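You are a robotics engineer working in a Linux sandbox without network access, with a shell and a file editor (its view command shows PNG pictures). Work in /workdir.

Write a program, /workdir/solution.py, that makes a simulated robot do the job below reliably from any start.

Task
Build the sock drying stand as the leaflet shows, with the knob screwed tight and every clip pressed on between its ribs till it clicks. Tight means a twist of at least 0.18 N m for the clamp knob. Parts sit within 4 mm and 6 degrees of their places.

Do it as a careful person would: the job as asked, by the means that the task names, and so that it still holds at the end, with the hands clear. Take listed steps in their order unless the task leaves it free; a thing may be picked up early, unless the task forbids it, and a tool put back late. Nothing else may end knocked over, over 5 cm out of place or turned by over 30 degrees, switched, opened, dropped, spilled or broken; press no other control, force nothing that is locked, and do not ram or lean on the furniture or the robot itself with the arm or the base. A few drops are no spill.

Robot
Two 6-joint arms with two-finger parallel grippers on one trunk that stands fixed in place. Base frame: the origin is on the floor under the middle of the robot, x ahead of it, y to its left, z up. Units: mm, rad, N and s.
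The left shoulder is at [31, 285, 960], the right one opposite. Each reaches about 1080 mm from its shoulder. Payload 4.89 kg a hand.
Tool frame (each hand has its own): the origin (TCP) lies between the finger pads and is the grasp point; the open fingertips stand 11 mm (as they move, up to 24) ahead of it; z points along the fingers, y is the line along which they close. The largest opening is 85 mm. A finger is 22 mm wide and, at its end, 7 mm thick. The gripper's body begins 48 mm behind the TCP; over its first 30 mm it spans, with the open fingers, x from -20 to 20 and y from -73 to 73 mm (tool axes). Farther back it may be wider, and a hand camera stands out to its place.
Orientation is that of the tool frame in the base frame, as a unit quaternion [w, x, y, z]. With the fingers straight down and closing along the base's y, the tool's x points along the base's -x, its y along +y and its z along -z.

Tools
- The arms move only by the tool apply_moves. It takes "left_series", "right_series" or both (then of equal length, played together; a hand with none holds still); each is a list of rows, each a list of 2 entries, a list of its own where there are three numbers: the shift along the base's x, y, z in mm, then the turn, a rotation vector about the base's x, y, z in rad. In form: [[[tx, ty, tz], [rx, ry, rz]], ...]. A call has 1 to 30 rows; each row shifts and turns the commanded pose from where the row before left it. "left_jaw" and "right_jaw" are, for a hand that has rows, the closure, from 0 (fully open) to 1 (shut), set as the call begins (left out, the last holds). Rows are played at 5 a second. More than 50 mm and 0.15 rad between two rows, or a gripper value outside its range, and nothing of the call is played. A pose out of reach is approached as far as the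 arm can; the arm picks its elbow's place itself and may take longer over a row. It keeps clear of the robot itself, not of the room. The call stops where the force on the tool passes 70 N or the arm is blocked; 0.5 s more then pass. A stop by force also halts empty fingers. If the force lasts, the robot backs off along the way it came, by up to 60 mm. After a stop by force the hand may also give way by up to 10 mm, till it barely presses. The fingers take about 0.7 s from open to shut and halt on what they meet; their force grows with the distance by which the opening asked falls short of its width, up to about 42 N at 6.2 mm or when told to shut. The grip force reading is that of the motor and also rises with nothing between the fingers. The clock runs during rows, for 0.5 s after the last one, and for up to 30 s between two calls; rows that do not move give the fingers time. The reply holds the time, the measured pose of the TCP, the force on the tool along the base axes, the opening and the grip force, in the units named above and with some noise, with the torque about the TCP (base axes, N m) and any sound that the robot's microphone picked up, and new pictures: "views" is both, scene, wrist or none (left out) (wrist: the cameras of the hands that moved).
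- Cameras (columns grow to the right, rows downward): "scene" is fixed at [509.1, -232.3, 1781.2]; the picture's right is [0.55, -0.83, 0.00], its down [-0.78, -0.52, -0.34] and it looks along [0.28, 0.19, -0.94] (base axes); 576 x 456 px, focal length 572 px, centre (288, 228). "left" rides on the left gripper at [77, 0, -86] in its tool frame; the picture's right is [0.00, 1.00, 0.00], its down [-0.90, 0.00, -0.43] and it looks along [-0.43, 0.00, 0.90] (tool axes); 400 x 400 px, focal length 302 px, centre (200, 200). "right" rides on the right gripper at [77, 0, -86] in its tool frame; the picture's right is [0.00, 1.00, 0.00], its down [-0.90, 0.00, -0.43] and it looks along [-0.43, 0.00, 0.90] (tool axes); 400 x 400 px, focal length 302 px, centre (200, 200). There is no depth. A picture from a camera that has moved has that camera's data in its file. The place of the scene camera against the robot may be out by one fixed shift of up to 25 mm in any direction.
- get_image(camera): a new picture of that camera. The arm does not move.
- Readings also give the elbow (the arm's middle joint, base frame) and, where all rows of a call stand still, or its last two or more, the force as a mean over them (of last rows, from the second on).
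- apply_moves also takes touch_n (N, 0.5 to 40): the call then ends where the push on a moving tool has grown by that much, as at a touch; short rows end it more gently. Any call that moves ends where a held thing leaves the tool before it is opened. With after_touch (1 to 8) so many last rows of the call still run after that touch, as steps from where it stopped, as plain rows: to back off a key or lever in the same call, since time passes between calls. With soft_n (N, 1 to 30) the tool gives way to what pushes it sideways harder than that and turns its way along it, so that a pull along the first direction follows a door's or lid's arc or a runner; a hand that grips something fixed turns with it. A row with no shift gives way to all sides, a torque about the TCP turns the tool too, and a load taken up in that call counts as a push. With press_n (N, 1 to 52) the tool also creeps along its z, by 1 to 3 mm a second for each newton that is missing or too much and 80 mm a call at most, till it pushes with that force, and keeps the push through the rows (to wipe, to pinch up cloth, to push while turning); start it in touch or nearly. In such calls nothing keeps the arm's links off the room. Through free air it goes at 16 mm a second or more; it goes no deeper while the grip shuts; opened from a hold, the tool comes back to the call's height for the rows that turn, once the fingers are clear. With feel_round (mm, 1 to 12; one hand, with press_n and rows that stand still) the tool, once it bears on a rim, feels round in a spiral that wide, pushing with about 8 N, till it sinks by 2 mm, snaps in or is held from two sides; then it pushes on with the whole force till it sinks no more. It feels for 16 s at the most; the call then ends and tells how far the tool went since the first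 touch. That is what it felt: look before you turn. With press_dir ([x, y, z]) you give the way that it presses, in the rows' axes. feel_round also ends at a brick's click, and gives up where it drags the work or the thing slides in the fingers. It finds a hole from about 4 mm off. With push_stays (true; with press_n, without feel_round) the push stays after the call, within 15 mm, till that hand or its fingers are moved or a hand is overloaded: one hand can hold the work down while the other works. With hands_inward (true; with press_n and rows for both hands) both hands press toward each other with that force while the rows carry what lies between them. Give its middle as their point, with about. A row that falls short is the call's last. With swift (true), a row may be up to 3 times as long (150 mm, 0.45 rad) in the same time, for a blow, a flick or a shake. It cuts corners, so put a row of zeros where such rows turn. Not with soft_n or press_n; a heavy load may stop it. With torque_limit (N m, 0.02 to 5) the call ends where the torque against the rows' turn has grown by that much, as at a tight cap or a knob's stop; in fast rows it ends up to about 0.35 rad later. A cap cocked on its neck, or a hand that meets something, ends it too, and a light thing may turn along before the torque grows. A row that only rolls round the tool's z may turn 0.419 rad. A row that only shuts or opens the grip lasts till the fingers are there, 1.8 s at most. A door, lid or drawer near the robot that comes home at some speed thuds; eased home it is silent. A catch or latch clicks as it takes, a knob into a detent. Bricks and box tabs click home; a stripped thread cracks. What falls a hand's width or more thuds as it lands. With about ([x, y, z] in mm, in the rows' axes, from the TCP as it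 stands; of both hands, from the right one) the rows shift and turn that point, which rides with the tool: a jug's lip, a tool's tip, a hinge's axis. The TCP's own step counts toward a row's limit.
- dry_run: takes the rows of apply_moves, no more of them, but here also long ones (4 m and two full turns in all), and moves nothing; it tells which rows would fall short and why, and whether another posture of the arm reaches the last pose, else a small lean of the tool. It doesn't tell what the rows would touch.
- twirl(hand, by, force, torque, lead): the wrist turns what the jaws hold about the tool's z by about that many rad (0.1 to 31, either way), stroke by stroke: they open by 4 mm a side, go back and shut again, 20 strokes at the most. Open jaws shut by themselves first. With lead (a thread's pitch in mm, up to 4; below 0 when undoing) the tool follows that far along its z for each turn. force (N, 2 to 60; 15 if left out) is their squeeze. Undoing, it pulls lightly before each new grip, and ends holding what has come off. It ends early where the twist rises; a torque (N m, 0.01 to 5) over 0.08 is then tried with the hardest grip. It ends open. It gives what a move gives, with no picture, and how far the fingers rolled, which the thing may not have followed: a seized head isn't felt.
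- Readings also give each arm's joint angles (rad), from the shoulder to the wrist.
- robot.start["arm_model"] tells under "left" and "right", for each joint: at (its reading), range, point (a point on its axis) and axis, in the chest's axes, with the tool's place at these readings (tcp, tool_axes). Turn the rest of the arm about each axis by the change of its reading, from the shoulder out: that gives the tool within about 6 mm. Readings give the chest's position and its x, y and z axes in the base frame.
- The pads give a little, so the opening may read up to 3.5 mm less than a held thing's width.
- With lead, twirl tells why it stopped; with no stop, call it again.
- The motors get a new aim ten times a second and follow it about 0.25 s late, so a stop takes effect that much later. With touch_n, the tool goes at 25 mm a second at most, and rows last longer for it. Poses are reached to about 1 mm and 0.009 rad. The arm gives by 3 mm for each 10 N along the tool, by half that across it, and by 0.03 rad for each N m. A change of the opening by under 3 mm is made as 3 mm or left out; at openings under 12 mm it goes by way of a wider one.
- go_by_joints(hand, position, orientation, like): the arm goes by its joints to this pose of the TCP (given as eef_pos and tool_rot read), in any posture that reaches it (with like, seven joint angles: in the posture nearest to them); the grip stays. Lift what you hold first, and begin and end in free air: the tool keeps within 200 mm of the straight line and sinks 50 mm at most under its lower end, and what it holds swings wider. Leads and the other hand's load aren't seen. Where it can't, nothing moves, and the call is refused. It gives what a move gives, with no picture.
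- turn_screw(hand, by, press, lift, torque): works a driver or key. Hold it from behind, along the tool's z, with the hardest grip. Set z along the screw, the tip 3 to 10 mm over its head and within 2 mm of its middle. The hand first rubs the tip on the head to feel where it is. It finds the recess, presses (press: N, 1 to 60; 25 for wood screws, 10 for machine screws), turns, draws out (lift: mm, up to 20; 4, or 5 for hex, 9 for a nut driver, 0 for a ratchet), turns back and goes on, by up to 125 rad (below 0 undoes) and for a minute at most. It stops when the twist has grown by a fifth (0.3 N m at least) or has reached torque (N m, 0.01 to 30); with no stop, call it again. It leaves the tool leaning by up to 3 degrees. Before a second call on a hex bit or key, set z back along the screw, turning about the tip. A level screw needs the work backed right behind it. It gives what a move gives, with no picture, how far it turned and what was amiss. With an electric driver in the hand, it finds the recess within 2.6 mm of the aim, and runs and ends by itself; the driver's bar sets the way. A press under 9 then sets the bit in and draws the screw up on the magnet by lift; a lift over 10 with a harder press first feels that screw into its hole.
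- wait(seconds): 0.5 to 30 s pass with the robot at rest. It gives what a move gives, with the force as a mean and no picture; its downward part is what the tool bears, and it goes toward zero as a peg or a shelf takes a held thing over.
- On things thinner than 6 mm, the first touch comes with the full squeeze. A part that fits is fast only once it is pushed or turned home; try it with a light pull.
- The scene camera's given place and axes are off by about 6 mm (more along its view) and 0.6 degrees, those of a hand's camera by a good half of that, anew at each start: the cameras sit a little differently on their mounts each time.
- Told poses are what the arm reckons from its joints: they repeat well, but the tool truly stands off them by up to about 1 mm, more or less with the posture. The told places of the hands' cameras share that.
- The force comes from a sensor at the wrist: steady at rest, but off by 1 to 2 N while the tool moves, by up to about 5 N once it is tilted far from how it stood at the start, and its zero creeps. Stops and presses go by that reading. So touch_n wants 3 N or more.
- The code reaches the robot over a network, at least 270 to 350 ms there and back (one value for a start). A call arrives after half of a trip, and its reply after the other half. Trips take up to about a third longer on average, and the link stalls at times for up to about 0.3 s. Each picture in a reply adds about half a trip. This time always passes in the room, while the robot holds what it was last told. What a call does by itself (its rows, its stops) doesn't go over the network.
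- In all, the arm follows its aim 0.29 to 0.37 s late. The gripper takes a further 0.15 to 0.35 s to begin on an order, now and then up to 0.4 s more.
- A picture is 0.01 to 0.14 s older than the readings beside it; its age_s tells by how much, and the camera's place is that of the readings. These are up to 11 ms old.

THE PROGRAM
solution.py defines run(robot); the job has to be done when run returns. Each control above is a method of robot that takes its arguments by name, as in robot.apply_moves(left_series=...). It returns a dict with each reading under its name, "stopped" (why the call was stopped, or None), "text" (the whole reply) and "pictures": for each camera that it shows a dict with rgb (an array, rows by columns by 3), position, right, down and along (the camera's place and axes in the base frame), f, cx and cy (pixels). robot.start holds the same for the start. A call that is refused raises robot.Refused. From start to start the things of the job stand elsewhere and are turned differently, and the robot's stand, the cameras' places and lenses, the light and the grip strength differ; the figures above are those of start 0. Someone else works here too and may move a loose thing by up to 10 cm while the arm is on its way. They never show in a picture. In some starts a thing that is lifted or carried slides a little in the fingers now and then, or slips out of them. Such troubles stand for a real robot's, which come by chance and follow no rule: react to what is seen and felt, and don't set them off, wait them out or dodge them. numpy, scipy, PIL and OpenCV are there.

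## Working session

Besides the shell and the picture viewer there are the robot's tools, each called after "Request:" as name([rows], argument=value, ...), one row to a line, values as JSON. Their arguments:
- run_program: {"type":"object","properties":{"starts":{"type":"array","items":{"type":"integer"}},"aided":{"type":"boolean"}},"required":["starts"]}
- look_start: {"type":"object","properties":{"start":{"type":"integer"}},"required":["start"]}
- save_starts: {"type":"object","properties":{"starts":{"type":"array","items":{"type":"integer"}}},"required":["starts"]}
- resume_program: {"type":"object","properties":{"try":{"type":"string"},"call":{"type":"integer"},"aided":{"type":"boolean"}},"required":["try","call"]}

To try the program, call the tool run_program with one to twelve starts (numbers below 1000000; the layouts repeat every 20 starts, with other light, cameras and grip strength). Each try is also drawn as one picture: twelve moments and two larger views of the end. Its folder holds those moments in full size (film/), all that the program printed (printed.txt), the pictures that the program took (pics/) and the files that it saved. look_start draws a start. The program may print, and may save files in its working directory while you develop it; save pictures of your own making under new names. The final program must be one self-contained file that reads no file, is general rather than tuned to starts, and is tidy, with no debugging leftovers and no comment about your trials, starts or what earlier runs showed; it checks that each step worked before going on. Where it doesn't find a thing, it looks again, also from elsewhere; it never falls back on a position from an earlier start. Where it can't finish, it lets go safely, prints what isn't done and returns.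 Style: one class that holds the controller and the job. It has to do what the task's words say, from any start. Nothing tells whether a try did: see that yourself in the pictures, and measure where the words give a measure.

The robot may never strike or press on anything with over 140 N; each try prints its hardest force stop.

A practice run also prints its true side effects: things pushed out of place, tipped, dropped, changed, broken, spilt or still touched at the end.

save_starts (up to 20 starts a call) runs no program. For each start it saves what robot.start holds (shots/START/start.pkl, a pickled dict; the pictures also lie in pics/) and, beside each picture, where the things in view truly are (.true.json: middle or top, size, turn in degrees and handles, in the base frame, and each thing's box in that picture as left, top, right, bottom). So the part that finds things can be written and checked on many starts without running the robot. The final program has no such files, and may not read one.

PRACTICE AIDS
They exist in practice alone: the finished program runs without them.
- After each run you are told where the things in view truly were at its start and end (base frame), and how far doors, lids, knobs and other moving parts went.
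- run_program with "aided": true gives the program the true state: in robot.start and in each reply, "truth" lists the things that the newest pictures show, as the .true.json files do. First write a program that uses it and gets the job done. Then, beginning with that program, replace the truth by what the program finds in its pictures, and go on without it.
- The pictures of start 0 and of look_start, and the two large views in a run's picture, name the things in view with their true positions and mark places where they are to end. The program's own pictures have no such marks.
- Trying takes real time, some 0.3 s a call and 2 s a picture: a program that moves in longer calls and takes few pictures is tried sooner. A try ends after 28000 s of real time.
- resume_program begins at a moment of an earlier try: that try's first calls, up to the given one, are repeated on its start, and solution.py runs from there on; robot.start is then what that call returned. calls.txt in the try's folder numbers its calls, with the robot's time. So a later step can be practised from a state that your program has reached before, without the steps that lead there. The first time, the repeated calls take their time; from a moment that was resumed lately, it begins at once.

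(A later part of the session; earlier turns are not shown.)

```bash
cd /workdir; cat src/b_vision.py
```

```text
# ---------------------------------------------------------------------------- vision

# How far a fit may shift (mm) and turn (rad) a thing from where it is thought to be.
ON_TABLE = (15, 15, 0.05, 1e-3, 1e-3, 0.3)
SEEN_BEFORE = (2.5, 2.5, 0.05, 1e-3, 1e-3, 0.04)
AS_GRASPED = (1.0, 0.3, 0.5, 0.003, 0.01, 0.003)
SLID = (5, 0.3, 5, 0.003, 0.15, 0.003)
OFFERED = (2, 2, 0.7, 0.005, 0.005, 0.02)

PADS = make_shape([("dark", np.array([(x, side * y, z) for y in (42.5, 44.5) for x, z in
                                      ((11, -27), (11, 7.5), (8.5, 10), (-8.5, 10), (-11, 7.5), (-11, -27))]))
                   for side in (1, -1)])


def rest(kind, rotation, headings, period=2 * np.pi, usual=True, lift=0.0):
    """One way for a thing to lie on a level top, at evenly spread headings."""
    return Record(usual=usual, poses=[pose(lift * Z, Z * period * k / headings) @ lying(kind, rotation)
                                      for k in range(headings)])


def clip_rests(kind):
    return [rest(kind, 0 * X, 12, np.pi), rest(kind, QUARTER * Y, 24),
            rest(kind, np.pi * X, 12, np.pi, usual=False), rest(kind, QUARTER * X, 24, usual=False)]


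RESTS = dict(
    foot=[rest("foot", 0 * X, 6, QUARTER)],
    batten=[rest("batten", 0 * X, 24, np.pi)],
    hub=[rest("hub", 0 * X, 9, QUARTER), rest("hub", QUARTER * X, 12, np.pi, usual=False)],
    pole=[rest("pole", QUARTER * Y, 72)],
    knob=[rest("knob", 0 * X, 3, QUARTER / 2), rest("knob", np.pi * X, 1, usual=False),
          rest("knob", -109 * DEGREE * X, 18, usual=False)],
    arm=[rest("arm", QUARTER * X, 48), rest("arm", -QUARTER * X, 48), rest("arm", 8.9 * DEGREE * Y, 48),
         rest("arm", np.pi * X, 48, usual=False)],
    blue=clip_rests("blue"), yellow=clip_rests("yellow"))
ACROSS_BATTEN = rest("arm", 0 * X, 48, lift=-20)
LEAST_AREA = dict(foot=6000, batten=2000, hub=900, pole=1100, knob=450, arm=550, blue=300, yellow=300)
SUPPORTS = dict(batten=BATTEN_TOP, foot=DISC_TOP)


def ramp(values, low, high):
    return np.clip((values - low) / (high - low), 0, 1)


def colour_maps(rgb):
    """How far each pixel is of each colour (0 to 1), with the table's brown as the reference."""
    log = np.log(cv2.GaussianBlur(rgb, (0, 0), 0.6) + 4)
    red, blue, light = log[..., 0] - log[..., 1], log[..., 2] - log[..., 1], log.mean(2)
    glare = ramp(log.max(2), 5.2, 5.4)      # there the colours fade, and the cast with them
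    pale_cool, pale_bluish = glare * ramp(-red, 0.04, 0.1), ramp(blue, 0.04, 0.075)
    pale_yellow = glare * ramp(-blue - 3 * np.maximum(red, 0), 0.03, 0.09)
    for least_red, most_blue in ((0.05, -0.08), (0.12, -0.17)):
        brown = (red > least_red) & (blue < most_blue) & (blue > -0.6) & (light > 4.3)
        if brown.sum() > 2000:
            red, blue = red - np.median(red[brown]) + 0.2, blue - np.median(blue[brown]) - 0.26
    light = light - (np.median(light[brown]) if brown.sum() > 2000 else 5.0)
    warmth, yellowness = (red - blue) / 0.46, -1.3 * red - blue
    lit = ramp(light, -1.5, -1.1)
    cool = np.maximum(ramp(-red, 0.1, 0.22) * lit, pale_cool)
    bluish = (1 - glare) * ramp((blue + 0.26) / np.maximum(0.2 - red, 0.05), 0.45, 0.58) + glare * pale_bluish
    neutral = ramp(warmth, 0.7, 0.45) * (1 - cool)
    return dict(
        blue=np.maximum(ramp(blue - red, 0.1, 0.28) * lit, pale_cool) * bluish, teal=cool * (1 - bluish),
        yellow=np.maximum(ramp(yellowness, 0.24, 0.4) * ramp(-blue, 0.3, 0.45) * lit, pale_yellow),
        white=neutral * ramp(light + 0.3 * warmth, 0.1, 0.25), steel=neutral,
        grey=neutral * ramp(warmth, 0.55, 0.3) * ramp(light, 0.45, 0.25),
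        tan=ramp(yellowness + 0.4 * np.maximum(light, 0), 0.08, 0.16) * ramp(warmth, 0.5, 0.7) * ramp(light, -0.4, -0.2),
        dark=ramp(light, -0.3, -0.7))


def make_view(picture, tool, opening, mount):
    """A hand camera's picture; mount is what that camera's told place lacks, in tool axes."""
    rgb = np.asarray(picture["rgb"], np.float32)
    return Record(
        rgb=rgb, size=rgb.shape[:2], maps=colour_maps(rgb), focal=picture["f"],
        eye=np.array(picture["position"], float) + tool[:3, :3] @ mount,
        axes=np.array([picture[name] for name in ("right", "down", "along")], float),
        centre=np.array([picture["cx"], picture["cy"]]) - 0.5,
        gripper=Record(shape=gripper_shape(round(opening)), pose=tool))


def project(view, points):
    local = (points - view.eye) @ view.axes.T
    return view.centre + view.focal * local[..., :2] / np.maximum(local[..., 2:], 5)


def in_view(view, point):
    return np.abs(project(view, point) - view.centre).max() < 0.5 * view.size[0]


def rays(view, pixels):
    return unit((pixels - view.centre) / view.focal @ view.axes[:2] + view.axes[2])


def at_height(view, pixels, z):
    """Where the rays of these pixels come down to a height."""
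    along = rays(view, pixels)
    return view.eye + along * (z - view.eye[2]) / np.minimum(along[..., 2:], -0.05)


def sample(image, pixels):
    """An image's values between its pixels, at an array of rows of places."""
    pixels = pixels.astype(np.float32)
    return cv2.remap(image, pixels[..., 0], pixels[..., 1], cv2.INTER_LINEAR, borderMode=cv2.BORDER_REPLICATE)


def silhouette(view, shape, at, colour=None):
    """The mask of a shape in a view, or of its solids of one colour."""
    mask = np.zeros(view.size, np.uint8)
    pixels = np.round(np.clip(project(view, placed(at, shape.corners)), -3000, 3000) * 16).astype(np.int32)
    for corners, own_colour in zip(np.split(pixels, shape.splits), shape.colours):
        if colour in (None, own_colour):
            cv2.fillConvexPoly(mask, cv2.convexHull(corners), 1, shift=4)
    return mask


def first_hits(view, pixels, things):
    """The distance, the colour and the thing's index of what the ray of each pixel meets first."""
    along = rays(view, pixels)
    depth, colour, owner = np.full(len(along), np.inf), np.full(len(along), "", "U8"), np.full(len(along), -1)
    for index, thing in enumerate(things):
        way = middle_of(thing) - view.eye
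        near = np.nonzero(way @ way - np.maximum(along @ way, 0) ** 2 < thing.shape.radius ** 2)[0]
        if len(near):
            planes = thing.shape.planes
            slope = planes[..., :3] @ (along[near] @ thing.pose[:3, :3]).T + 1e-9
            reach = -(planes @ np.append(placed(inverse(thing.pose), view.eye), 1))[..., None] / slope
            enter = np.where(slope < 0, reach, 0).max(1)
            enter[enter >= np.where(slope > 0, reach, np.inf).min(1)] = np.inf
            nearer = enter.min(0) < depth[near]
            hit = near[nearer]
            depth[hit], owner[hit] = enter.min(0)[nearer], index
            colour[hit] = thing.shape.colours[enter.argmin(0)[nearer]]
    return depth, colour, owner


def outline(view, thing, others):
    """Points along those edges of a thing that should show, with their outward normals in the view."""
    edges = thing.shape.edges
    eye = np.append(placed(inverse(thing.pose), view.eye), 1)
    a, b, near = project(view, placed(thing.pose, [edges.a, edges.b, edges.near]))
    shows = ((edges.first @ eye > 0) != (edges.second @ eye > 0)) & ~np.isin(edges.colour, ("mirror", "steel"))
    if thing.shape is SHAPES["pole"] and thing.pose[2, 0] > -0.9:
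        shows &= edges.colour != "white"    # the polished pole looks white only where it faces up
    counts = np.where(shows, np.clip((norm(b - a, axis=1) - 1) // 2.5, 0, 70), 0).astype(int)
    edge = np.repeat(np.arange(len(counts)), counts)
    share = (np.arange(len(edge)) - (np.cumsum(counts) - counts)[edge] + 1) / (counts[edge] + 1)
    points = placed(thing.pose, edges.a[edge] + share[:, None] * (edges.b - edges.a)[edge])
    pixels, normals = project(view, points), unit((b - a)[edge][:, ::-1] * (1, -1))
    normals *= np.sign(((pixels - near[edge]) * normals).sum(1))[:, None]
    colours, rim = edges.colour[edge], edges.rim[edge]
    depth, colour, owner = (values.reshape(2, -1) for values in first_hits(
        view, np.vstack([pixels - normals, pixels + 2 * normals]), [thing, *others]))
    keep = ((owner[0] == 0) & (colour[0] == colours) & (rim | (colour[1] != colours))
            & (depth[1] > norm(points - view.eye, axis=1) - 4)
            & (np.minimum(pixels, np.array(view.size[::-1]) - 1 - pixels).min(1) > 3))
    return points[keep], pixels[keep], normals[keep], colours[keep], rim[keep]


def outlines(view, things, others):
    """The outlines of several things, which may hide one another, as one."""
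    parts = [outline(view, thing, without(things, thing) + others) for thing in things]
    return Record(**dict(zip(("points", "pixels", "normals", "colours", "rim"), map(np.concatenate, zip(*parts)))))


def edge_offsets(view, line, reach):
    """How far out along each normal the picture's edge lies (px), and how clear it is (0 to 1)."""
    steps = np.arange(-reach - 2, reach + 2.1, 0.5)
    spots = line.pixels[:, None] + steps[:, None] * line.normals[:, None]
    aside = 0.6 * (line.normals[:, ::-1] * (1, -1))[:, None]
    rgb = (sample(view.rgb, spots + aside) + sample(view.rgb, spots - aside)) / 2
    within = np.zeros(spots.shape[:2])
    for colour in set(line.colours):
        within[line.colours == colour] = sample(view.maps[colour], spots[line.colours == colour])
    if line.rim.any():
        light = rgb[line.rim].mean(2)
        within[line.rim] *= ramp(light / (np.percentile(light * within[line.rim], 75) + 1), 0.55, 0.85)
    slope = norm(rgb[:, 5:-3] - rgb[:, 3:-5], axis=2)
    leaves = np.clip(within[:, :-8] - within[:, 8:], 0, 1)
    steps = steps[4:-4]
    merit = np.sqrt(slope) * (0.1 + leaves) * (1 - 0.4 * (steps / reach) ** 2)
    merit[:, 1:-1] *= (slope[:, 1:-1] >= slope[:, :-2]) & (slope[:, 1:-1] >= slope[:, 2:])
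    best, row = merit[:, 1:-1].argmax(1) + 1, np.arange(len(merit))
    before, peak, after = (slope[row, best + k] for k in (-1, 0, 1))
    offsets = steps[best] + 0.25 * (after - before) / np.maximum(2 * peak - before - after, 1e-3)
    return offsets, ramp(peak, 3, 12) * (0.15 + 0.85 * leaves[row, best]) * (merit[row, best] > 0)


def fit(view, things, others, spread, frame=None, reaches=(7, 4, 2.5, 2), start=np.eye(4)):
    """Moves things as one body onto the picture's edges, as far as spread allows in frame's axes.

    Gives that motion, the number of edge points, the share of them that found their edge,
    and the least such share among those that face one way.
    """
    frame = pose(middle_of(things[0])) if frame is None else frame
    stiffness = np.diag(1 / np.array([*spread, 0.4]) ** 2)
    change, motion = np.append(start[:3, 3], [*turn_between(np.eye(4), start), 0]), frame @ start @ inverse(frame)
    for reach in reaches:
        line = outlines(view, [Record(shape=thing.shape, pose=motion @ thing.pose) for thing in things], others)
        if len(line.points) < 8:
            return Record(motion=np.eye(4), count=0, share=0.0, weakest=0.0)
        offsets, clarity = edge_offsets(view, line, reach)
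        wanted, points = (line.pixels * line.normals).sum(1) + offsets, placed(inverse(motion), line.points)
        for scale in reach * np.array([1, 0.5, 0.3, 0.3]):
            world = placed(motion, points)
            pixels = project(view, world)
            misses = wanted - (pixels * line.normals).sum(1) - change[6]
            lean = ((pixels - view.centre) * line.normals).sum(1, keepdims=True)
            pull = ((view.focal * line.normals @ view.axes[:2] - lean * view.axes[2])
                    / ((world - view.eye) @ view.axes[2])[:, None])
            slopes = np.column_stack([pull @ frame[:3, :3], np.cross(world - frame[:3, 3], pull) @ frame[:3, :3],
                                      np.ones(len(pull))])
            weighted = slopes.T * (0.7 * clarity / (1 + (misses / scale) ** 2))
            change += np.linalg.solve(weighted @ slopes + stiffness, weighted @ misses - stiffness @ change)
            motion = frame @ pose(change[:3], change[3:6]) @ inverse(frame)
    found, weights = ramp(clarity, 0.1, 0.4) * ramp(np.abs(misses), 1.6, 0.8), 1 + 2 * line.rim
    facing = (line.normals @ drum(1, (0,), 36)[:18, :2].T) ** 8
    return Record(motion=motion, count=len(found), share=np.average(found, weights=weights),
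                  weakest=((found @ facing + 1) / (facing.sum(0) + 1)).min())


def best_fit(view, things, others, spread, frame, starts, reaches=(12, 7, 4, 2.5, 2)):
    """The best of the fits from where the things are thought to be and from further starts."""
    best = fit(view, things, others, spread, frame, reaches)
    for start in starts:
        if best.share > 0.8 and best.weakest > 0.6:
            break
        result = fit(view, things, others, spread, frame, reaches, start)
        if result.share + result.weakest > best.share + best.weakest + 0.1 and result.count > best.count / 2:
            best = result
    return best


def mount_error(view):
    """What a camera's told place lacks (tool axes), from where it sees its open fingers' pads."""
    tool = view.gripper.pose
    result = best_fit(view, [Record(shape=PADS, pose=tool)], [], (6, 6, 6, 1e-3, 1e-3, 1e-3), tool,
                      map(pose, box((-4, 4), (-3, 3), (-6, 6))), (14, 8, 4, 2, 2))
    return -(inverse(tool) @ result.motion @ tool)[:3, 3], result.share


def evidence(view, kind, others):
    """For each colour of a kind: 1 where a pixel has it, -1 where not, 0 where other things may be."""
    hidden = silhouette(view, view.gripper.shape, view.gripper.pose)
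    for other in others:
        if other.kind not in SUPPORTS:
            hidden |= silhouette(view, other.shape, other.pose)
    hidden = cv2.dilate(hidden, np.ones((5, 5), np.uint8))
    doubt = np.max([view.maps[colour] for colour in ("blue", "yellow", "teal", "white", "steel", "dark")], 0)
    if kind == "batten":
        hidden |= cv2.dilate((view.maps["white"] > 0.5).astype(np.uint8), np.ones((5, 5), np.uint8))
    return {colour: (1 - hidden) * (view.maps[colour] - (1 - view.maps[colour]) * (1 - 0.7 * doubt))
            for colour in set(SHAPES[kind].colours) - {"mirror"}}


def support_under(point, others, margin=0.0):
    """The batten or the foot, if one of them lies under a point."""
    for other in others:
        if other.kind in SUPPORTS and distance_to(other, [(*point[:2], TABLE + 0.01)])[0] < margin:
            return other
    return None


def guesses(view, kind, maps, pixel, others):
    """For each way of resting, the poses near a pixel whose silhouettes cover the most evidence."""
    shape, spot = SHAPES[kind], at_height(view, pixel, TABLE + 12)
    rests = [(None, way) for way in RESTS[kind]]
    support = support_under(spot, others, 0.7 * shape.radius) if kind not in SUPPORTS else None
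    if support:
        rests += [(support, way) for way in RESTS[kind] + [ACROSS_BATTEN] * (kind == "arm" and support.kind == "batten")]
    axes = tool_axes(unit(spot - view.eye), unit(np.cross(spot - view.eye, view.axes[0]))).T
    per_mm, half = min(0.7, 50 / shape.radius), 1.1 * shape.radius
    small, large = (Record(eye=view.eye, axes=axes, focal=per_mm * norm(spot - view.eye),
                           size=(2 * reach + 1,) * 2, centre=np.full(2, reach))
                    for reach in (int(half * per_mm), int(1.8 * half * per_mm)))
    grid = project(view, view.eye + 100 * rays(large, np.indices(large.size)[::-1].transpose(1, 2, 0)))
    seen = np.minimum(grid, np.array(view.size[::-1]) - 1 - grid).min(2) >= 0
    windows = {colour: sample(cv2.GaussianBlur(values, (3, 3), 0), grid) * seen for colour, values in maps.items()}
    kept = []
    for support, way in rests:
        scored = []
        for at in way.poses:
            middle = placed(at, shape.middle) + (SUPPORTS[support.kind] * Z if support else 0)
            at = shifted(at, at_height(view, pixel, middle[2]) - placed(at, shape.middle))
            scores = sum(cv2.matchTemplate(window, silhouette(small, shape, at, colour).astype(np.float32),
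                                           cv2.TM_CCORR) for colour, window in windows.items())
            _, score, _, corner = cv2.minMaxLoc(scores)
            place = at_height(large, corner + small.centre, middle[2])
            if kind in SUPPORTS or support_under(place, others) is support:
                scored.append((score, way.usual, shifted(at, place - placed(at, shape.middle))))
        chosen = []
        for option in sorted(scored, key=lambda option: -option[0]):
            differs = all(norm(turn_between(option[2], other[2])) > 0.6 for other in chosen)
            if len(way.poses) < 7 or differs and len(chosen) < 2:
                chosen.append(option)
        kept += chosen
    best = max([option[0] for option in kept], default=0)
    return [(usual, at) for score, usual, at in kept if score > 0.55 * best]


def coverage(view, maps, thing):
    """The evidence that a thing's silhouette covers, and all that it could, in square mm."""
    pixels = np.argwhere(silhouette(view, thing.shape, thing.pose))[:, ::-1]
    stride = 1 + len(pixels) // 3000
    pixels = pixels[::stride]
    colours = first_hits(view, pixels, [thing])[1]
    values = np.concatenate([maps[colour][tuple(pixels[colours == colour].T[::-1])] for colour in maps])
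    return np.array([values.sum(), np.abs(values).sum()]) * stride * (norm(middle_of(thing) - view.eye) / view.focal) ** 2


def judge(views, all_maps, kind, at, others):
    """Fits a guess to the first view and weighs it against the evidence and the edges of them all."""
    thing, covered, edges = make_thing(kind, at), np.zeros(2), np.zeros(2)
    for view, maps in zip(views, all_maps):
        if view is views[0]:
            result = fit(view, [thing], [view.gripper, *others], ON_TABLE)
            thing.pose = at = result.motion @ at
            thing.seen = coverage(view, maps, thing)[1]
        else:
            result = fit(view, [thing], [view.gripper, *others], SEEN_BEFORE, reaches=(5, 2.5, 2))
            at = result.motion @ thing.pose
        covered += coverage(view, maps, make_thing(kind, at))
        edges += result.count * np.array([result.share, 1])
    thing.fill, thing.share = covered[0] / max(covered[1], 1), edges[0] / max(edges[1], 1)
    thing.score = covered[0] * thing.share
    return thing


def seeds(view, maps, kind):
    """The middles of the patches where a kind may lie, each with its promise and its mask."""
    mask = (np.max([maps[colour] for colour in maps if colour != "steel"], 0) > 0.3).astype(np.uint8)
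    unseen = np.pad(np.abs(list(maps.values())).max(0)[2:-2, 2:-2] < 1e-6, 2, constant_values=True)
    unseen = cv2.dilate(unseen.astype(np.uint8), np.ones((5, 5), np.uint8))
    count, labels, stats, middles = cv2.connectedComponentsWithStats(mask)
    cut = np.bincount(labels[unseen > 0], minlength=count)
    for label in range(1, count):
        spot = at_height(view, middles[label], TABLE + 12)
        area = stats[label, cv2.CC_STAT_AREA] * (norm(spot - view.eye) / view.focal) ** 2
        if area > LEAST_AREA[kind] and 540 < spot[0] < 1230 and abs(spot[1]) < 750:
            patch = labels == label
            if kind != "pole" or (maps["teal"][patch] > 0.3).sum() > 15:
                promise = min(area / LEAST_AREA[kind], 3) - cut[label] / 10 - norm(middles[label] - view.centre) / 200
                yield promise, middles[label], patch


def find(views, kind, others, count, near=None, within=np.inf):
    """Finds up to so many things of a kind, besides the others, that lie at rest in the views."""
    found, rejected = [], [np.zeros(view.size, bool) for view in views]
    for _ in range(count + 5):
        if len(found) == count:
            break
        all_maps = [evidence(view, kind, others + found) for view in views]
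        options = []
        for index, view in enumerate(views):
            for promise, pixel, patch in seeds(view, all_maps[index], kind):
                way = 0 if near is None else norm(at_height(view, pixel, near[2]) - near)
                if rejected[index][patch].mean() < 0.5 and way < within:
                    options.append((promise - way / 5, index, pixel, patch))
        if not options:
            break
        _, index, pixel, patch = max(options, key=lambda option: option[0])
        spot = at_height(views[index], pixel, TABLE + 12)
        order = [index] + [k for k, view in enumerate(views) if k != index and in_view(view, spot)]
        judged = [(judge([views[k] for k in order], [all_maps[k] for k in order], kind, at, others + found), usual)
                  for usual, at in guesses(views[index], kind, all_maps[index], pixel, others + found)]
        best = max(judged, key=lambda pair: pair[0].score * (1 if pair[1] else 0.85), default=[None])[0]
        if best and best.fill > (0.7 if kind in SUPPORTS else 0.35) and best.share > 0.5 and best.seen > LEAST_AREA[kind]:
            found.append(best)
        else:
            rejected[index] |= patch
    return found


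def find_leaflet(views):
    """The leaflet, from the longest straight white edge that faces the robot; views look away from it."""
    points = []
    for view in views:
        free = cv2.dilate(silhouette(view, view.gripper.shape, view.gripper.pose), np.ones((9, 9), np.uint8)) == 0
        pale = view.maps["steel"] > 0.5
        rows, columns = np.nonzero(pale[1:] & ~pale[:-1] & free[1:])
        points.append(at_height(view, np.column_stack([columns, rows + 1.0]), TABLE)[:, :2])
    points = np.unique(np.round(np.vstack(points) / 3) * 3, axis=0)
    points = points[(points[:, 0] > 800) & (points[:, 0] < 1200) & (np.abs(points[:, 1]) < 650)]
    best, most = None, 50
    for heading in np.arange(-45, 46) * DEGREE:
        depth, side = (points @ turn(heading * Z)[:2, :2]).T
        cells = np.histogram2d(depth, side, (np.arange(300, 1500, 3), np.arange(-1400, 1400, 4)))[0]
        cells = cv2.dilate((cells > 0).astype(np.float32), np.ones((3, 1), np.uint8))
        votes = cv2.GaussianBlur(cv2.boxFilter(cells, -1, (105, 1), normalize=False), (9, 3), 0)
        _, score, _, (column, row) = cv2.minMaxLoc(votes)
        if score > most:
            best, most = pose(rotation=heading * Z) @ pose((301.5 + 3 * row, 4 * column - 1398, TABLE)), score
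    return None if best is None else make_thing("leaflet", best)
```

```bash
cd /workdir; cat my/lg.py; cat my/footer.py; python3 my/lg.py 100 228 262 | cut -c1-230
```

```text
"""lg.py START [from to] [-c]: compact log; -c hides the calls that did nothing special"""
import sys,re,glob
a=[x for x in sys.argv[1:] if not x.startswith('-')]
d=a[0] if '/' in a[0] else sorted(glob.glob(f'/workdir/runs/*_start{a[0]}'))[-1]
lo,hi=(int(a[1]),int(a[2])) if len(a)>2 else (0,10**9)
n=0
for l in open(d+'/log.txt'):
    l=l.rstrip()
    m=re.match(r'\s+#(\d+) ',l)
    if m: n=int(m.group(1))
    if not lo<=n<=hi: continue
    if m:
        if '-c' in sys.argv and not re.search('press_n|torque_limit|heard|TOUCH|touch:|left the|block|STOP',l): continue
        if '-x' in sys.argv: continue
        l=re.sub(r'(The )?(left|right)?[^|]*joints allow a turn[^|]*','',l) if '|' in l and 0 else l
        l=re.sub(r' cpu[\d.]+','',l); l=l.replace("'views': 'wrist'","V").replace("'left_jaw'","j").replace("'right_jaw'","j").replace("'touch_n'","T").replace("'press_dir': [0, 0, -1]","dn").replace("'","").replace(', ',',')
        head,_,tail=l.partition(' g')
        g,_,tail=tail.partition(' ')
        parts=[p.strip() for p in tail.split('|')]
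        parts=[re.sub(r'(?i)(the )?\w*\W*\w*.?s? joints allow a turn.*','',p)[:70] for p in parts]
        l=head.strip()+' g'+g+' '+' | '.join(p for p in parts if p)
        l='  '+l
    print(l[:230].replace(', ',','))


# ============================== development logger (not part of the final program)
import builtins, pickle, time, traceback, sys
import os
_LOG = None
TMAX = 1500
def log(*a):
    builtins.print(*a, file=_LOG, flush=True)
def _pz(at):
    return f"{at[:3,3].round(1).tolist()} hd{np.degrees(heading_of(at)):.1f} up{at[2,:3].round(2).tolist()}"
class _Wrap:
    def __init__(s, robot):
        s.r, s.start, s.Refused, s.n, s.replies, s.t = robot, robot.start, robot.Refused, 0, [], 0
        s.cpu = time.process_time(); s.pics = 0; s.truth = None
    def __getattr__(s, name):
        def call(**k):
            cpu = time.process_time() - s.cpu
            if s.t > TMAX or os.path.exists('/workdir/STOP'): raise TimeoutError('dev stop')
            r = getattr(s.r, name)(**k); s.n += 1
            h = 'left' if 'left_series' in k else 'right'
            opts = {a: (round(b, 2) if isinstance(b, float) else b) for a, b in k.items() if 'series' not in a and b != 'none'}
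            extra = [l for l in r['text'].split('\n') if l and not l.startswith(('left_', 'right_', 'chest', 'time_s', 'stopped'))]
            log(f"    #{s.n} t{r['time_s']:.1f} cpu{cpu:.1f} {h[0]} n{len(k.get(h+'_series',()))} {opts} p{r[h+'_eef_pos']} F{r[h+'_contact_force']} Tz{r[h+'_wrist_torque'][2]} o{r[h+'_opening']} g{r[h+'_grasp_force']} {(r['stopped'] or '')[:90]} {' | '.join(e[:160] for e in extra)}")
            s.t = r['time_s']
            keep = dict(r); keep['args'] = k; keep['n'] = s.n
            keep['pictures'] = {c: {**p, 'rgb': cv2.imencode('.png', np.asarray(p['rgb'], np.uint8))[1]} for c, p in (r.get('pictures') or {}).items()}
            if r.get('pictures'):
                s.truth = r.get('truth')
                keep['belief'] = [(t.kind, t.pose.copy(), bool(t.base)) for t in s.job.things]
                keep['mounts'] = {a.name: a.mount for a in s.job.arms}
            pickle.dump(keep, s.file); s.file.flush()
            s.cpu = time.process_time()
            return r
        return call
    def versus(s, thing):
        T = s.truth
        T = T['things'] if isinstance(T, dict) else T
        name = dict(hub='hub', arm='stand arm').get(thing.kind, thing.kind)
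        mid = middle_of(thing) if thing.kind != 'arm' else placed(thing.pose, (62, 0, -1.5))
        c = [t for t in T or [] if name in t['name']]
        if not c: return ''
        t = min(c, key=lambda t: norm(mid - t['centre']))
        return f"err{(mid - t['centre']).round(1).tolist()} yaw{np.degrees(np.arctan2(thing.pose[1,0], thing.pose[0,0])):.0f}/{t['yaw']} tilt{np.degrees(np.arccos(np.clip(thing.pose[2,2],-1,1))):.0f}/{t['tilt']}"
def _fmt(x):
    if isinstance(x, Record):
        if hasattr(x, 'kind'): return f"{x.kind}@{x.pose[:3,3].round().tolist()}"
        if hasattr(x, 'share'): return f"fit(n{x.count} s{x.share:.2f} w{x.weakest:.2f})"
        if hasattr(x, 'mirror'): return x.name
        if hasattr(x, 'hook'): return f"{_fmt(x.part)} {x.arm.name} dir{(x.part.pose@x.hook.pose)[:3,2].round(2).tolist()} shift{x.shift.round().tolist()} n{len(x.hook.points)}"
        if hasattr(x, 'meeting'):
            tool = x.part.pose @ x.grasp.pose
            return (f"plan({_fmt(x.part)} up{x.part.pose[2,:3].round(1).tolist()} {x.arm.name} w{x.grasp.width} dir{tool[:3,2].round(2).tolist()} cost{x.cost:.1f}"
                    + (f" HANDOVER@{x.meeting[:3,3].round().tolist()}" if x.meeting is not None else '')
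                    + (f" seat@{x.seat.pose[:3,3].round().tolist()})" if x.seat else f" SETDOWN@{_pz(x.spot)})"))
        return '.'
    if isinstance(x, np.ndarray): return _pz(x) if x.shape == (4, 4) else str(x.round().tolist())
    return str(x)[:40]
def _trace(name, before=True):
    inner = getattr(StandBuilder, name)
    def outer(self, *a, **k):
        if before: log(f"{name} {' '.join(_fmt(x) for x in a if not isinstance(x,(list,tuple)))}")
        r = inner(self, *a, **k)
        if not before:
            th = [x.part if hasattr(x, 'mirror') else x for x in a if isinstance(x, Record) and (hasattr(x, 'kind') or getattr(x, 'part', None))]
            log(f"  {name} {' '.join(_fmt(x) for x in th)} -> {_fmt(r)} {self.robot.versus(th[0]) if th else ''}")
        return r
    setattr(StandBuilder, name, outer)
for _n in 'survey search carry_out hand_over set_down seat_part slide_foot tighten inspect put_away let_go take rake'.split():
    _trace(_n)
for _n in 'refit see_held shows_seated restore push_home'.split():
    _trace(_n, False)
_fit = fit
def run(robot, folder='.'):
    global _LOG, print
    _LOG = open(folder + '/log.txt', 'w')
    w = _Wrap(robot); w.file = open(folder + '/replies.pkl', 'wb')
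    pickle.dump({k: v for k, v in robot.start.items() if k != 'pictures'}, w.file)
    said = []
    def print(*a):
        log('!!', *a); said.append(f"{w.t:.0f}s " + ' '.join(map(str, a)))
    w.job = job = StandBuilder(w)
    try:
        job.build()
    except Exception:
        log(traceback.format_exc()); said.append('CRASH ' + traceback.format_exc()[-300:])
    log('END', w.t, 'site', job.site is not None and _pz(job.site))
    for t in job.things: log('  ', t.kind, _pz(t.pose), bool(t.base))
    builtins.print(f"{len(said)-1} setbacks;", said[-1], 'calls', w.n, 'cpu', round(time.process_time()))
    return job, said
  #228 t853.9 r n3 {} p[725.5,-58.5,1002.1] F[0.9,-1.3,-0.7] Tz-0.09 o35.6 g39.2 
  #229 t855.7 r n1 {j: 0.38} p[725.4,-58.5,1002.2] F[0.4,-0.9,-0.8] Tz0.01 o52.8 g0.1 
  #230 t857.6 r n5 {V} p[725.2,-58.3,1050.2] F[0.1,-0.8,-1.1] Tz0.0 o52.8 g0.0 
  refit pole@[725.0,-64.0,752.0] -> fit(n458 s0.76 w0.67) err[0.4,-1.6,-0.6] yaw-13/167.0 tilt2/0
  refit hub@[728.0,-60.0,930.0] -> fit(n397 s0.88 w0.82) err[1.8,-1.7,-0.1] yaw-14/77.0 tilt2/0
  refit arm@[724.0,-79.0,955.0] -> fit(n47 s0.88 w0.88) err[0.9,-1.1,2.4] yaw-104/-102.0 tilt2/0
  refit arm@[733.0,-40.0,953.0] -> fit(n111 s0.96 w0.96) err[2.0,-1.4,-2.7] yaw77/78.0 tilt2/0
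  refit arm@[747.0,-64.0,954.0] -> fit(n46 s0.99 w0.99) err[1.9,-0.8,-0.2] yaw-13/-13.0 tilt2/0
  refit arm@[709.0,-54.0,954.0] -> fit(n118 s0.96 w0.96) err[1.3,-1.2,-0.1] yaw167/167.0 tilt2/0
carry_out plan(blue@[751.0,-364.0,740.0] up[0.0,0.0,1.0] right w21 dir[-0.0,-0.0,-1.0] cost1.7 seat@[712.0,-129.0,922.0])
  #231 t861.5 r n12 {V,j: 0.54} p[750.1,-364.2,849.5] F[0.1,-0.7,-1.0] Tz0.04 o38.8 g0.1 
  refit blue@[754.0,-365.0,740.0] -> fit(n134 s0.95 w0.95) err[1.5,-0.2,0.5] yaw112/-68.0 tilt0/0
take right blue@[754.0,-365.0,740.0] .
  #232 t865.0 r n12 {T: 4.5} p[754.3,-364.9,801.6] F[0.1,-0.7,-0.4] Tz0.04 o38.8 g0.0 
  #233 t866.6 r n1 {j: 1.0} p[754.4,-364.9,801.6] F[0.5,-0.8,-0.3] Tz0.04 o21.2 g39.9 
seat_part right . [750.7,-363.9,873.3] hd111.7 up[-0.0,-0.0,-1.0]
  #234 t870.7 r n15 {V} p[711.1,-128.9,1052.9] F[0.1,-1.4,-0.8] Tz0.04 o21.2 g39.7 
  see_held blue@[713.0,-130.0,990.0] -> True err[1.5,-2.7,-1.9] yaw76/-104.0 tilt1/1
  refit pole@[725.0,-62.0,752.0] -> fit(n459 s0.74 w0.67) err[0.8,-1.7,-0.6] yaw-13/167.0 tilt2/0
  refit hub@[728.0,-61.0,930.0] -> fit(n411 s0.84 w0.75) err[2.4,-2.6,-0.2] yaw-13/77.0 tilt2/0
  refit arm@[725.0,-80.0,954.0] -> fit(n106 s0.89 w0.15) err[1.7,-2.1,1.5] yaw-104/-102.0 tilt2/0
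  refit arm@[734.0,-41.0,953.0] -> fit(n0 s0.00 w0.00) err[2.3,-2.3,-1.8] yaw77/78.0 tilt2/0
  refit arm@[748.0,-65.0,954.0] -> fit(n87 s0.99 w0.99) err[2.5,-1.7,-0.7] yaw-13/-13.0 tilt2/0
  refit arm@[709.0,-55.0,954.0] -> fit(n88 s1.00 w1.00) err[1.8,-2.4,0.4] yaw167/167.0 tilt2/0
  #235 t872.6 r n3 {} p[711.7,-128.0,1041.8] F[0.1,-0.8,-0.5] Tz0.05 o21.2 g39.8 
  #236 t877.2 r n18 {T: 4.5} p[711.9,-128.0,984.2] F[0.0,-1.1,0.9] Tz0.05 o21.2 g39.7 stopped in row 18 (right hand): the force on the tool changed by as mu
  #237 t878.8 r n3 {press_n: 13,dn} p[712.3,-128.8,983.3] F[-1.6,-3.6,12.8] Tz0.07 o21.2 g39.9 
  #238 t880.4 r n3 {press_n: 22,dn} p[712.2,-129.2,982.9] F[-2.2,-5.8,20.3] Tz0.11 o21.2 g40.3 
  #239 t882.0 r n3 {press_n: 32,dn} p[712.4,-129.8,980.8] F[-2.6,-7.1,28.3] Tz0.06 o21.2 g39.6 
  push_home blue@[714.0,-132.0,917.0] -> False err[2.6,-3.7,-74.0] yaw76/-104.0 tilt0/1
  #240 t883.4 r n15 {T: 4.5} p[712.3,-129.4,981.4] F[0.1,-1.4,0.4] Tz0.03 o21.2 g40.4 stopped in row 2 (right hand): the force on the tool changed by as muc
  #241 t885.6 r n6 {V} p[710.7,-126.5,1053.2] F[0.4,-1.3,-1.2] Tz0.0 o21.2 g39.6 
  see_held blue@[711.0,-128.0,991.0] -> True err[1.5,-4.3,-1.7] yaw76/-104.0 tilt0/5
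  refit pole@[725.0,-61.0,752.0] -> fit(n464 s0.71 w0.59) err[0.7,-0.5,-0.6] yaw-13/167.0 tilt1/0
  refit hub@[728.0,-61.0,930.0] -> fit(n419 s0.80 w0.60) err[2.1,-1.9,-0.2] yaw-13/77.0 tilt1/0
  refit arm@[724.0,-80.0,954.0] -> fit(n87 s0.85 w0.30) err[0.4,-1.5,1.9] yaw-104/-101.0 tilt1/0
  refit arm@[733.0,-41.0,953.0] -> fit(n0 s0.00 w0.00) err[3.1,-1.7,-2.2] yaw77/78.0 tilt1/0
  refit arm@[748.0,-65.0,954.0] -> fit(n88 s0.99 w0.99) err[2.2,-1.3,-0.7] yaw-13/-13.0 tilt1/0
  refit arm@[709.0,-56.0,954.0] -> fit(n93 s1.00 w1.00) err[2.5,-1.8,1.4] yaw167/167.0 tilt1/0
  #242 t887.5 r n3 {} p[711.4,-126.9,1041.2] F[0.5,-1.2,-0.6] Tz0.03 o21.2 g40.0 
  #243 t892.1 r n18 {T: 4.5} p[711.4,-127.8,981.3] F[0.2,-1.3,1.4] Tz0.03 o21.2 g39.3 stopped in row 18 (right hand): the force on the tool changed by as mu
  #244 t893.6 r n3 {press_n: 13,dn} p[711.8,-128.8,979.2] F[-1.3,-5.7,11.7] Tz0.03 o21.2 g40.1 heard: snap
  push_home blue@[713.0,-132.0,917.0] -> True err[2.6,-7.3,-75.7] yaw76/-104.0 tilt1/5
  #245 t895.6 r n1 {j: 0.54} p[712.3,-128.7,978.8] F[0.5,-1.1,-0.5] Tz0.04 o39.2 g0.0 
  #246 t897.6 r n5 {V} p[712.0,-125.8,1022.0] F[0.2,-0.9,-1.2] Tz-0.01 o39.2 g0.1 
  refit pole@[725.0,-61.0,752.0] -> fit(n555 s0.57 w0.42) err[0.7,-1.5,-0.6] yaw-13/167.0 tilt1/0
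  refit hub@[728.0,-61.0,930.0] -> fit(n500 s0.57 w0.36) err[2.1,-2.9,-0.2] yaw-13/77.0 tilt1/0
  refit arm@[724.0,-80.0,954.0] -> fit(n244 s0.62 w0.43) err[2.2,-2.3,1.9] yaw-103/-102.0 tilt1/0
  refit arm@[733.0,-41.0,953.0] -> fit(n0 s0.00 w0.00) err[3.1,-2.7,-1.2] yaw77/77.0 tilt1/0
  refit arm@[748.0,-65.0,954.0] -> fit(n72 s0.99 w0.99) err[2.3,-1.8,-1.7] yaw-13/-13.0 tilt1/0
  refit arm@[709.0,-55.0,954.0] -> fit(n74 s0.97 w0.97) err[2.7,-1.9,1.4] yaw166/167.0 tilt1/0
  shows_seated blue@[712.0,-131.0,921.0] -> True err[2.3,-1.6,0.7] yaw77/-104.0 tilt1/0
carry_out plan(blue@[850.0,-238.0,740.0] up[0.0,0.0,1.0] right w21 dir[-0.11,0.23,-0.97] cost2.3 seat@[745.0,10.0,918.0])
  #247 t905.1 r n30 {j: 0.54} p[856.3,-252.3,849.0] F[0.1,0.0,-1.3] Tz0.06 o39.2 g0.1 
  #248 t906.5 r n2 {V,j: 0.54} p[857.0,-253.1,848.9] F[0.2,-0.5,-0.9] Tz0.05 o39.2 g0.0 
  refit blue@[850.0,-242.0,740.0] -> fit(n170 s0.93 w0.86) err[-0.6,-3.5,0.5] yaw115/-65.0 tilt0/0
take right blue@[850.0,-242.0,740.0] .
  #249 t910.1 r n12 {T: 4.5} p[852.0,-246.7,801.7] F[0.0,-0.9,-0.6] Tz0.04 o39.2 g0.0 
  #250 t911.8 r n1 {j: 1.0} p[852.2,-246.6,802.0] F[0.5,-0.9,-0.5] Tz0.04 o21.2 g39.4 
seat_part right . [851.4,-241.6,874.3] hd115.3 up[-0.26,0.0,-0.97]
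  #251 t916.2 r n16 {V} p[744.0,6.2,1048.9] F[-0.2,-0.7,-0.9] Tz0.04 o21.2 g39.8 
  see_held blue@[745.0,12.0,986.0] -> True err[-0.4,-2.9,-1.1] yaw77/-102.0 tilt1/1
  refit pole@[725.0,-61.0,752.0] -> fit(n405 s0.71 w0.58) err[-1.2,-1.6,-0.6] yaw-13/167.0 tilt0/0
  refit hub@[725.0,-62.0,930.0] -> fit(n324 s0.93 w0.92) err[-0.9,-3.6,-0.1] yaw-13/77.0 tilt0/0
  refit arm@[721.0,-81.0,954.0] -> fit(n0 s0.00 w0.00) err[-1.8,-3.2,0.9] yaw-103/-102.0 tilt0/0
  refit arm@[730.0,-42.0,954.0] -> fit(n123 s0.95 w0.94) err[-1.3,-2.4,-0.3] yaw78/77.0 tilt0/0
  refit arm@[745.0,-66.0,954.0] -> fit(n78 s0.94 w0.64) err[-0.8,-2.7,0.3] yaw-13/-13.0 tilt0/0
  refit arm@[706.0,-56.0,954.0] -> fit(n64 s0.96 w0.50) err[-1.5,-3.0,-0.6] yaw167/167.0 tilt0/0
  #252 t918.1 r n3 {} p[741.1,4.1,1039.4] F[0.1,-0.5,-0.9] Tz0.06 o21.2 g39.8 
  #253 t922.6 r n18 {T: 4.5} p[741.5,5.0,981.6] F[0.0,-0.4,-0.7] Tz0.05 o21.2 g40.1 stopped in row 18 (right hand): the force on the tool changed by as mu | heard: snap
  push_home blue@[742.0,10.0,919.0] -> True err[-3.1,-4.4,-68.5] yaw78/-102.0 tilt0/1
  #254 t924.3 r n1 {j: 0.54} p[741.5,5.1,981.7] F[-0.2,-0.8,-0.9] Tz0.05 o39.2 g0.0 
  #255 t926.3 r n5 {V} p[738.7,-7.5,1028.2] F[0.2,-0.4,-1.5] Tz0.05 o39.2 g0.0 
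  refit pole@[724.0,-59.0,752.0] -> fit(n560 s0.77 w0.62) err[-1.5,-0.9,0.4] yaw-13/167.0 tilt0/0
  refit hub@[725.0,-61.0,930.0] -> fit(n458 s0.95 w0.93) err[-0.9,-3.3,-0.2] yaw-13/76.0 tilt0/0
  refit arm@[721.0,-80.0,954.0] -> fit(n8 s0.75 w0.78) err[-1.8,-2.9,0.4] yaw-103/-102.0 tilt0/0
  refit arm@[730.0,-42.0,954.0] -> fit(n236 s0.98 w0.96) err[-1.5,-3.1,0.2] yaw78/77.0 tilt0/0
  refit arm@[745.0,-66.0,954.0] -> fit(n71 s0.97 w0.65) err[-0.8,-2.5,-0.1] yaw-13/-13.0 tilt0/0
  refit arm@[706.0,-56.0,954.0] -> fit(n61 s0.98 w0.50) err[-0.5,-2.8,0.8] yaw167/167.0 tilt0/0
  shows_seated blue@[741.0,9.0,920.0] -> True err[-0.6,-2.9,0.2] yaw78/-102.0 tilt0/0
carry_out plan(blue@[746.0,-286.0,740.0] up[0.0,0.0,1.0] right w21 dir[-0.05,0.25,-0.97] cost2.6 seat@[655.0,-44.0,920.0])
  #256 t933.5 r n28 {V,j: 0.54} p[749.4,-301.8,848.2] F[0.2,-0.6,-1.1] Tz0.06 o39.2 g0.1 
  refit blue@[749.0,-288.0,740.0] -> fit(n85 s0.99 w0.99) err[1.7,-1.2,0.5] yaw99/-81.0 tilt0/0
take right blue@[749.0,-288.0,740.0] .
  #257 t937.1 r n12 {T: 4.5} p[748.8,-291.9,803.1] F[-0.1,-0.5,-0.7] Tz0.03 o39.2 g0.1 
  #258 t938.6 r n1 {j: 1.0} p[748.8,-292.0,803.2] F[-0.2,-0.6,-0.8] Tz0.03 o21.2 g39.8 
seat_part right . [746.4,-290.0,874.3] hd-79.4 up[0.26,-0.0,-0.97]
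  #259 t944.1 r n22 {V} p[659.4,-44.2,1052.5] F[0.8,-0.8,-0.7] Tz0.01 o21.2 g39.9 
  see_held blue@[655.0,-43.0,989.0] -> True err[1.1,0.0,-0.3] yaw167/-13.0 tilt0/0
  refit pole@[724.0,-59.0,752.0] -> fit(n188 s0.77 w0.39) err[-0.9,0.3,0.4] yaw-13/167.0 tilt1/0
  refit hub@[726.0,-59.0,930.0] -> fit(n146 s0.96 w0.72) err[0.0,-1.3,-0.2] yaw-13/76.0 tilt1/0
  refit arm@[722.0,-78.0,954.0] -> fit(n0 s0.00 w0.00) err[-1.0,-0.7,1.5] yaw-103/-102.0 tilt1/0
  refit arm@[731.0,-39.0,954.0] -> fit(n0 s0.00 w0.00) err[-0.2,-1.0,-0.8] yaw77/77.0 tilt1/0
  refit arm@[746.0,-63.0,954.0] -> fit(n28 s0.96 w0.97) err[0.1,-0.6,-0.4] yaw-13/-13.0 tilt1/0
  refit arm@[707.0,-54.0,954.0] -> fit(n109 s1.00 w1.00) err[0.5,-0.4,1.1] yaw167/167.0 tilt1/0
  #260 t946.1 r n3 {} p[660.3,-43.8,1040.9] F[0.5,-0.8,-0.9] Tz0.03 o21.2 g40.0 
  #261 t950.6 r n18 {T: 4.5} p[660.0,-42.3,982.7] F[0.5,-1.3,-0.7] Tz-0.01 o21.2 g39.9 stopped in row 18 (right hand): the force on the tool changed by as mu | heard: snap
  push_home blue@[656.0,-41.0,919.0] -> True err[1.9,2.1,-70.1] yaw167/-13.0 tilt0/0
  #262 t952.2 r n1 {j: 0.54} p[660.0,-42.3,982.7] F[0.6,-0.8,-0.9] Tz0.02 o39.2 g0.0 
```

```bash
cd /workdir; cat my/ins.py; python3 my/ins.py 009 | grep -E "blue|yellow|^s|^1" | cut -c1-200 | head -90
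```

```text
import sys,re,glob,collections
run=sys.argv[1]
tab=collections.defaultdict(list)
for d in sorted(glob.glob(f'/workdir/runs/{run}_*')):
    L=open(d+'/log.txt').read().split('\n'); 
    for i,l in enumerate(L):
        m=re.match(r'\s+push_home (\w+)@.*-> (\w+)',l)
        if m:
            j=i-1; felt=0; press=0
            while L[j].startswith('    #'):
                felt|='feel_round' in L[j]; press+=('press_n' in L[j] and 'feel_round' not in L[j]); j-=1
            n=re.match(r'\s+#(\d+)',L[i-1]).group(1)
            tab[m.group(1),d[-3:]].append(('OK' if m.group(2)=='True' else 'X')+'f'*felt+'p'*press+(n if m.group(2)!='True' or felt else ''))
for k in sorted(tab): print(k,' '.join(tab[k]))
('blue', '100') Xppp239 OKp OK OK OK
('blue', '110') OKp Xppp221 Xppp228 Xppp235 OKppp Xppp262 Xppp269 Xppp276 Xppp291 Xppp298 OKp Xppp323 Xppp330 Xppp337 Xppp352 Xppp359 OKpp
('blue', '111') OKpp OK
('blue', '116') Xppp182 Xppp189 OKp OKp OKpp Xf238 OKp
('blue', '118') Xppp140 OKp OKpp Xppp166 OKp OKp
('yellow', '100') OKpp OKp OKp OK
('yellow', '110') OKppp Xppp388 OKppp OKppp
('yellow', '116') OKp OKpp OKp OKp
('yellow', '118') OKp OKpp Xppp267 Xppp274 Xppp281
```

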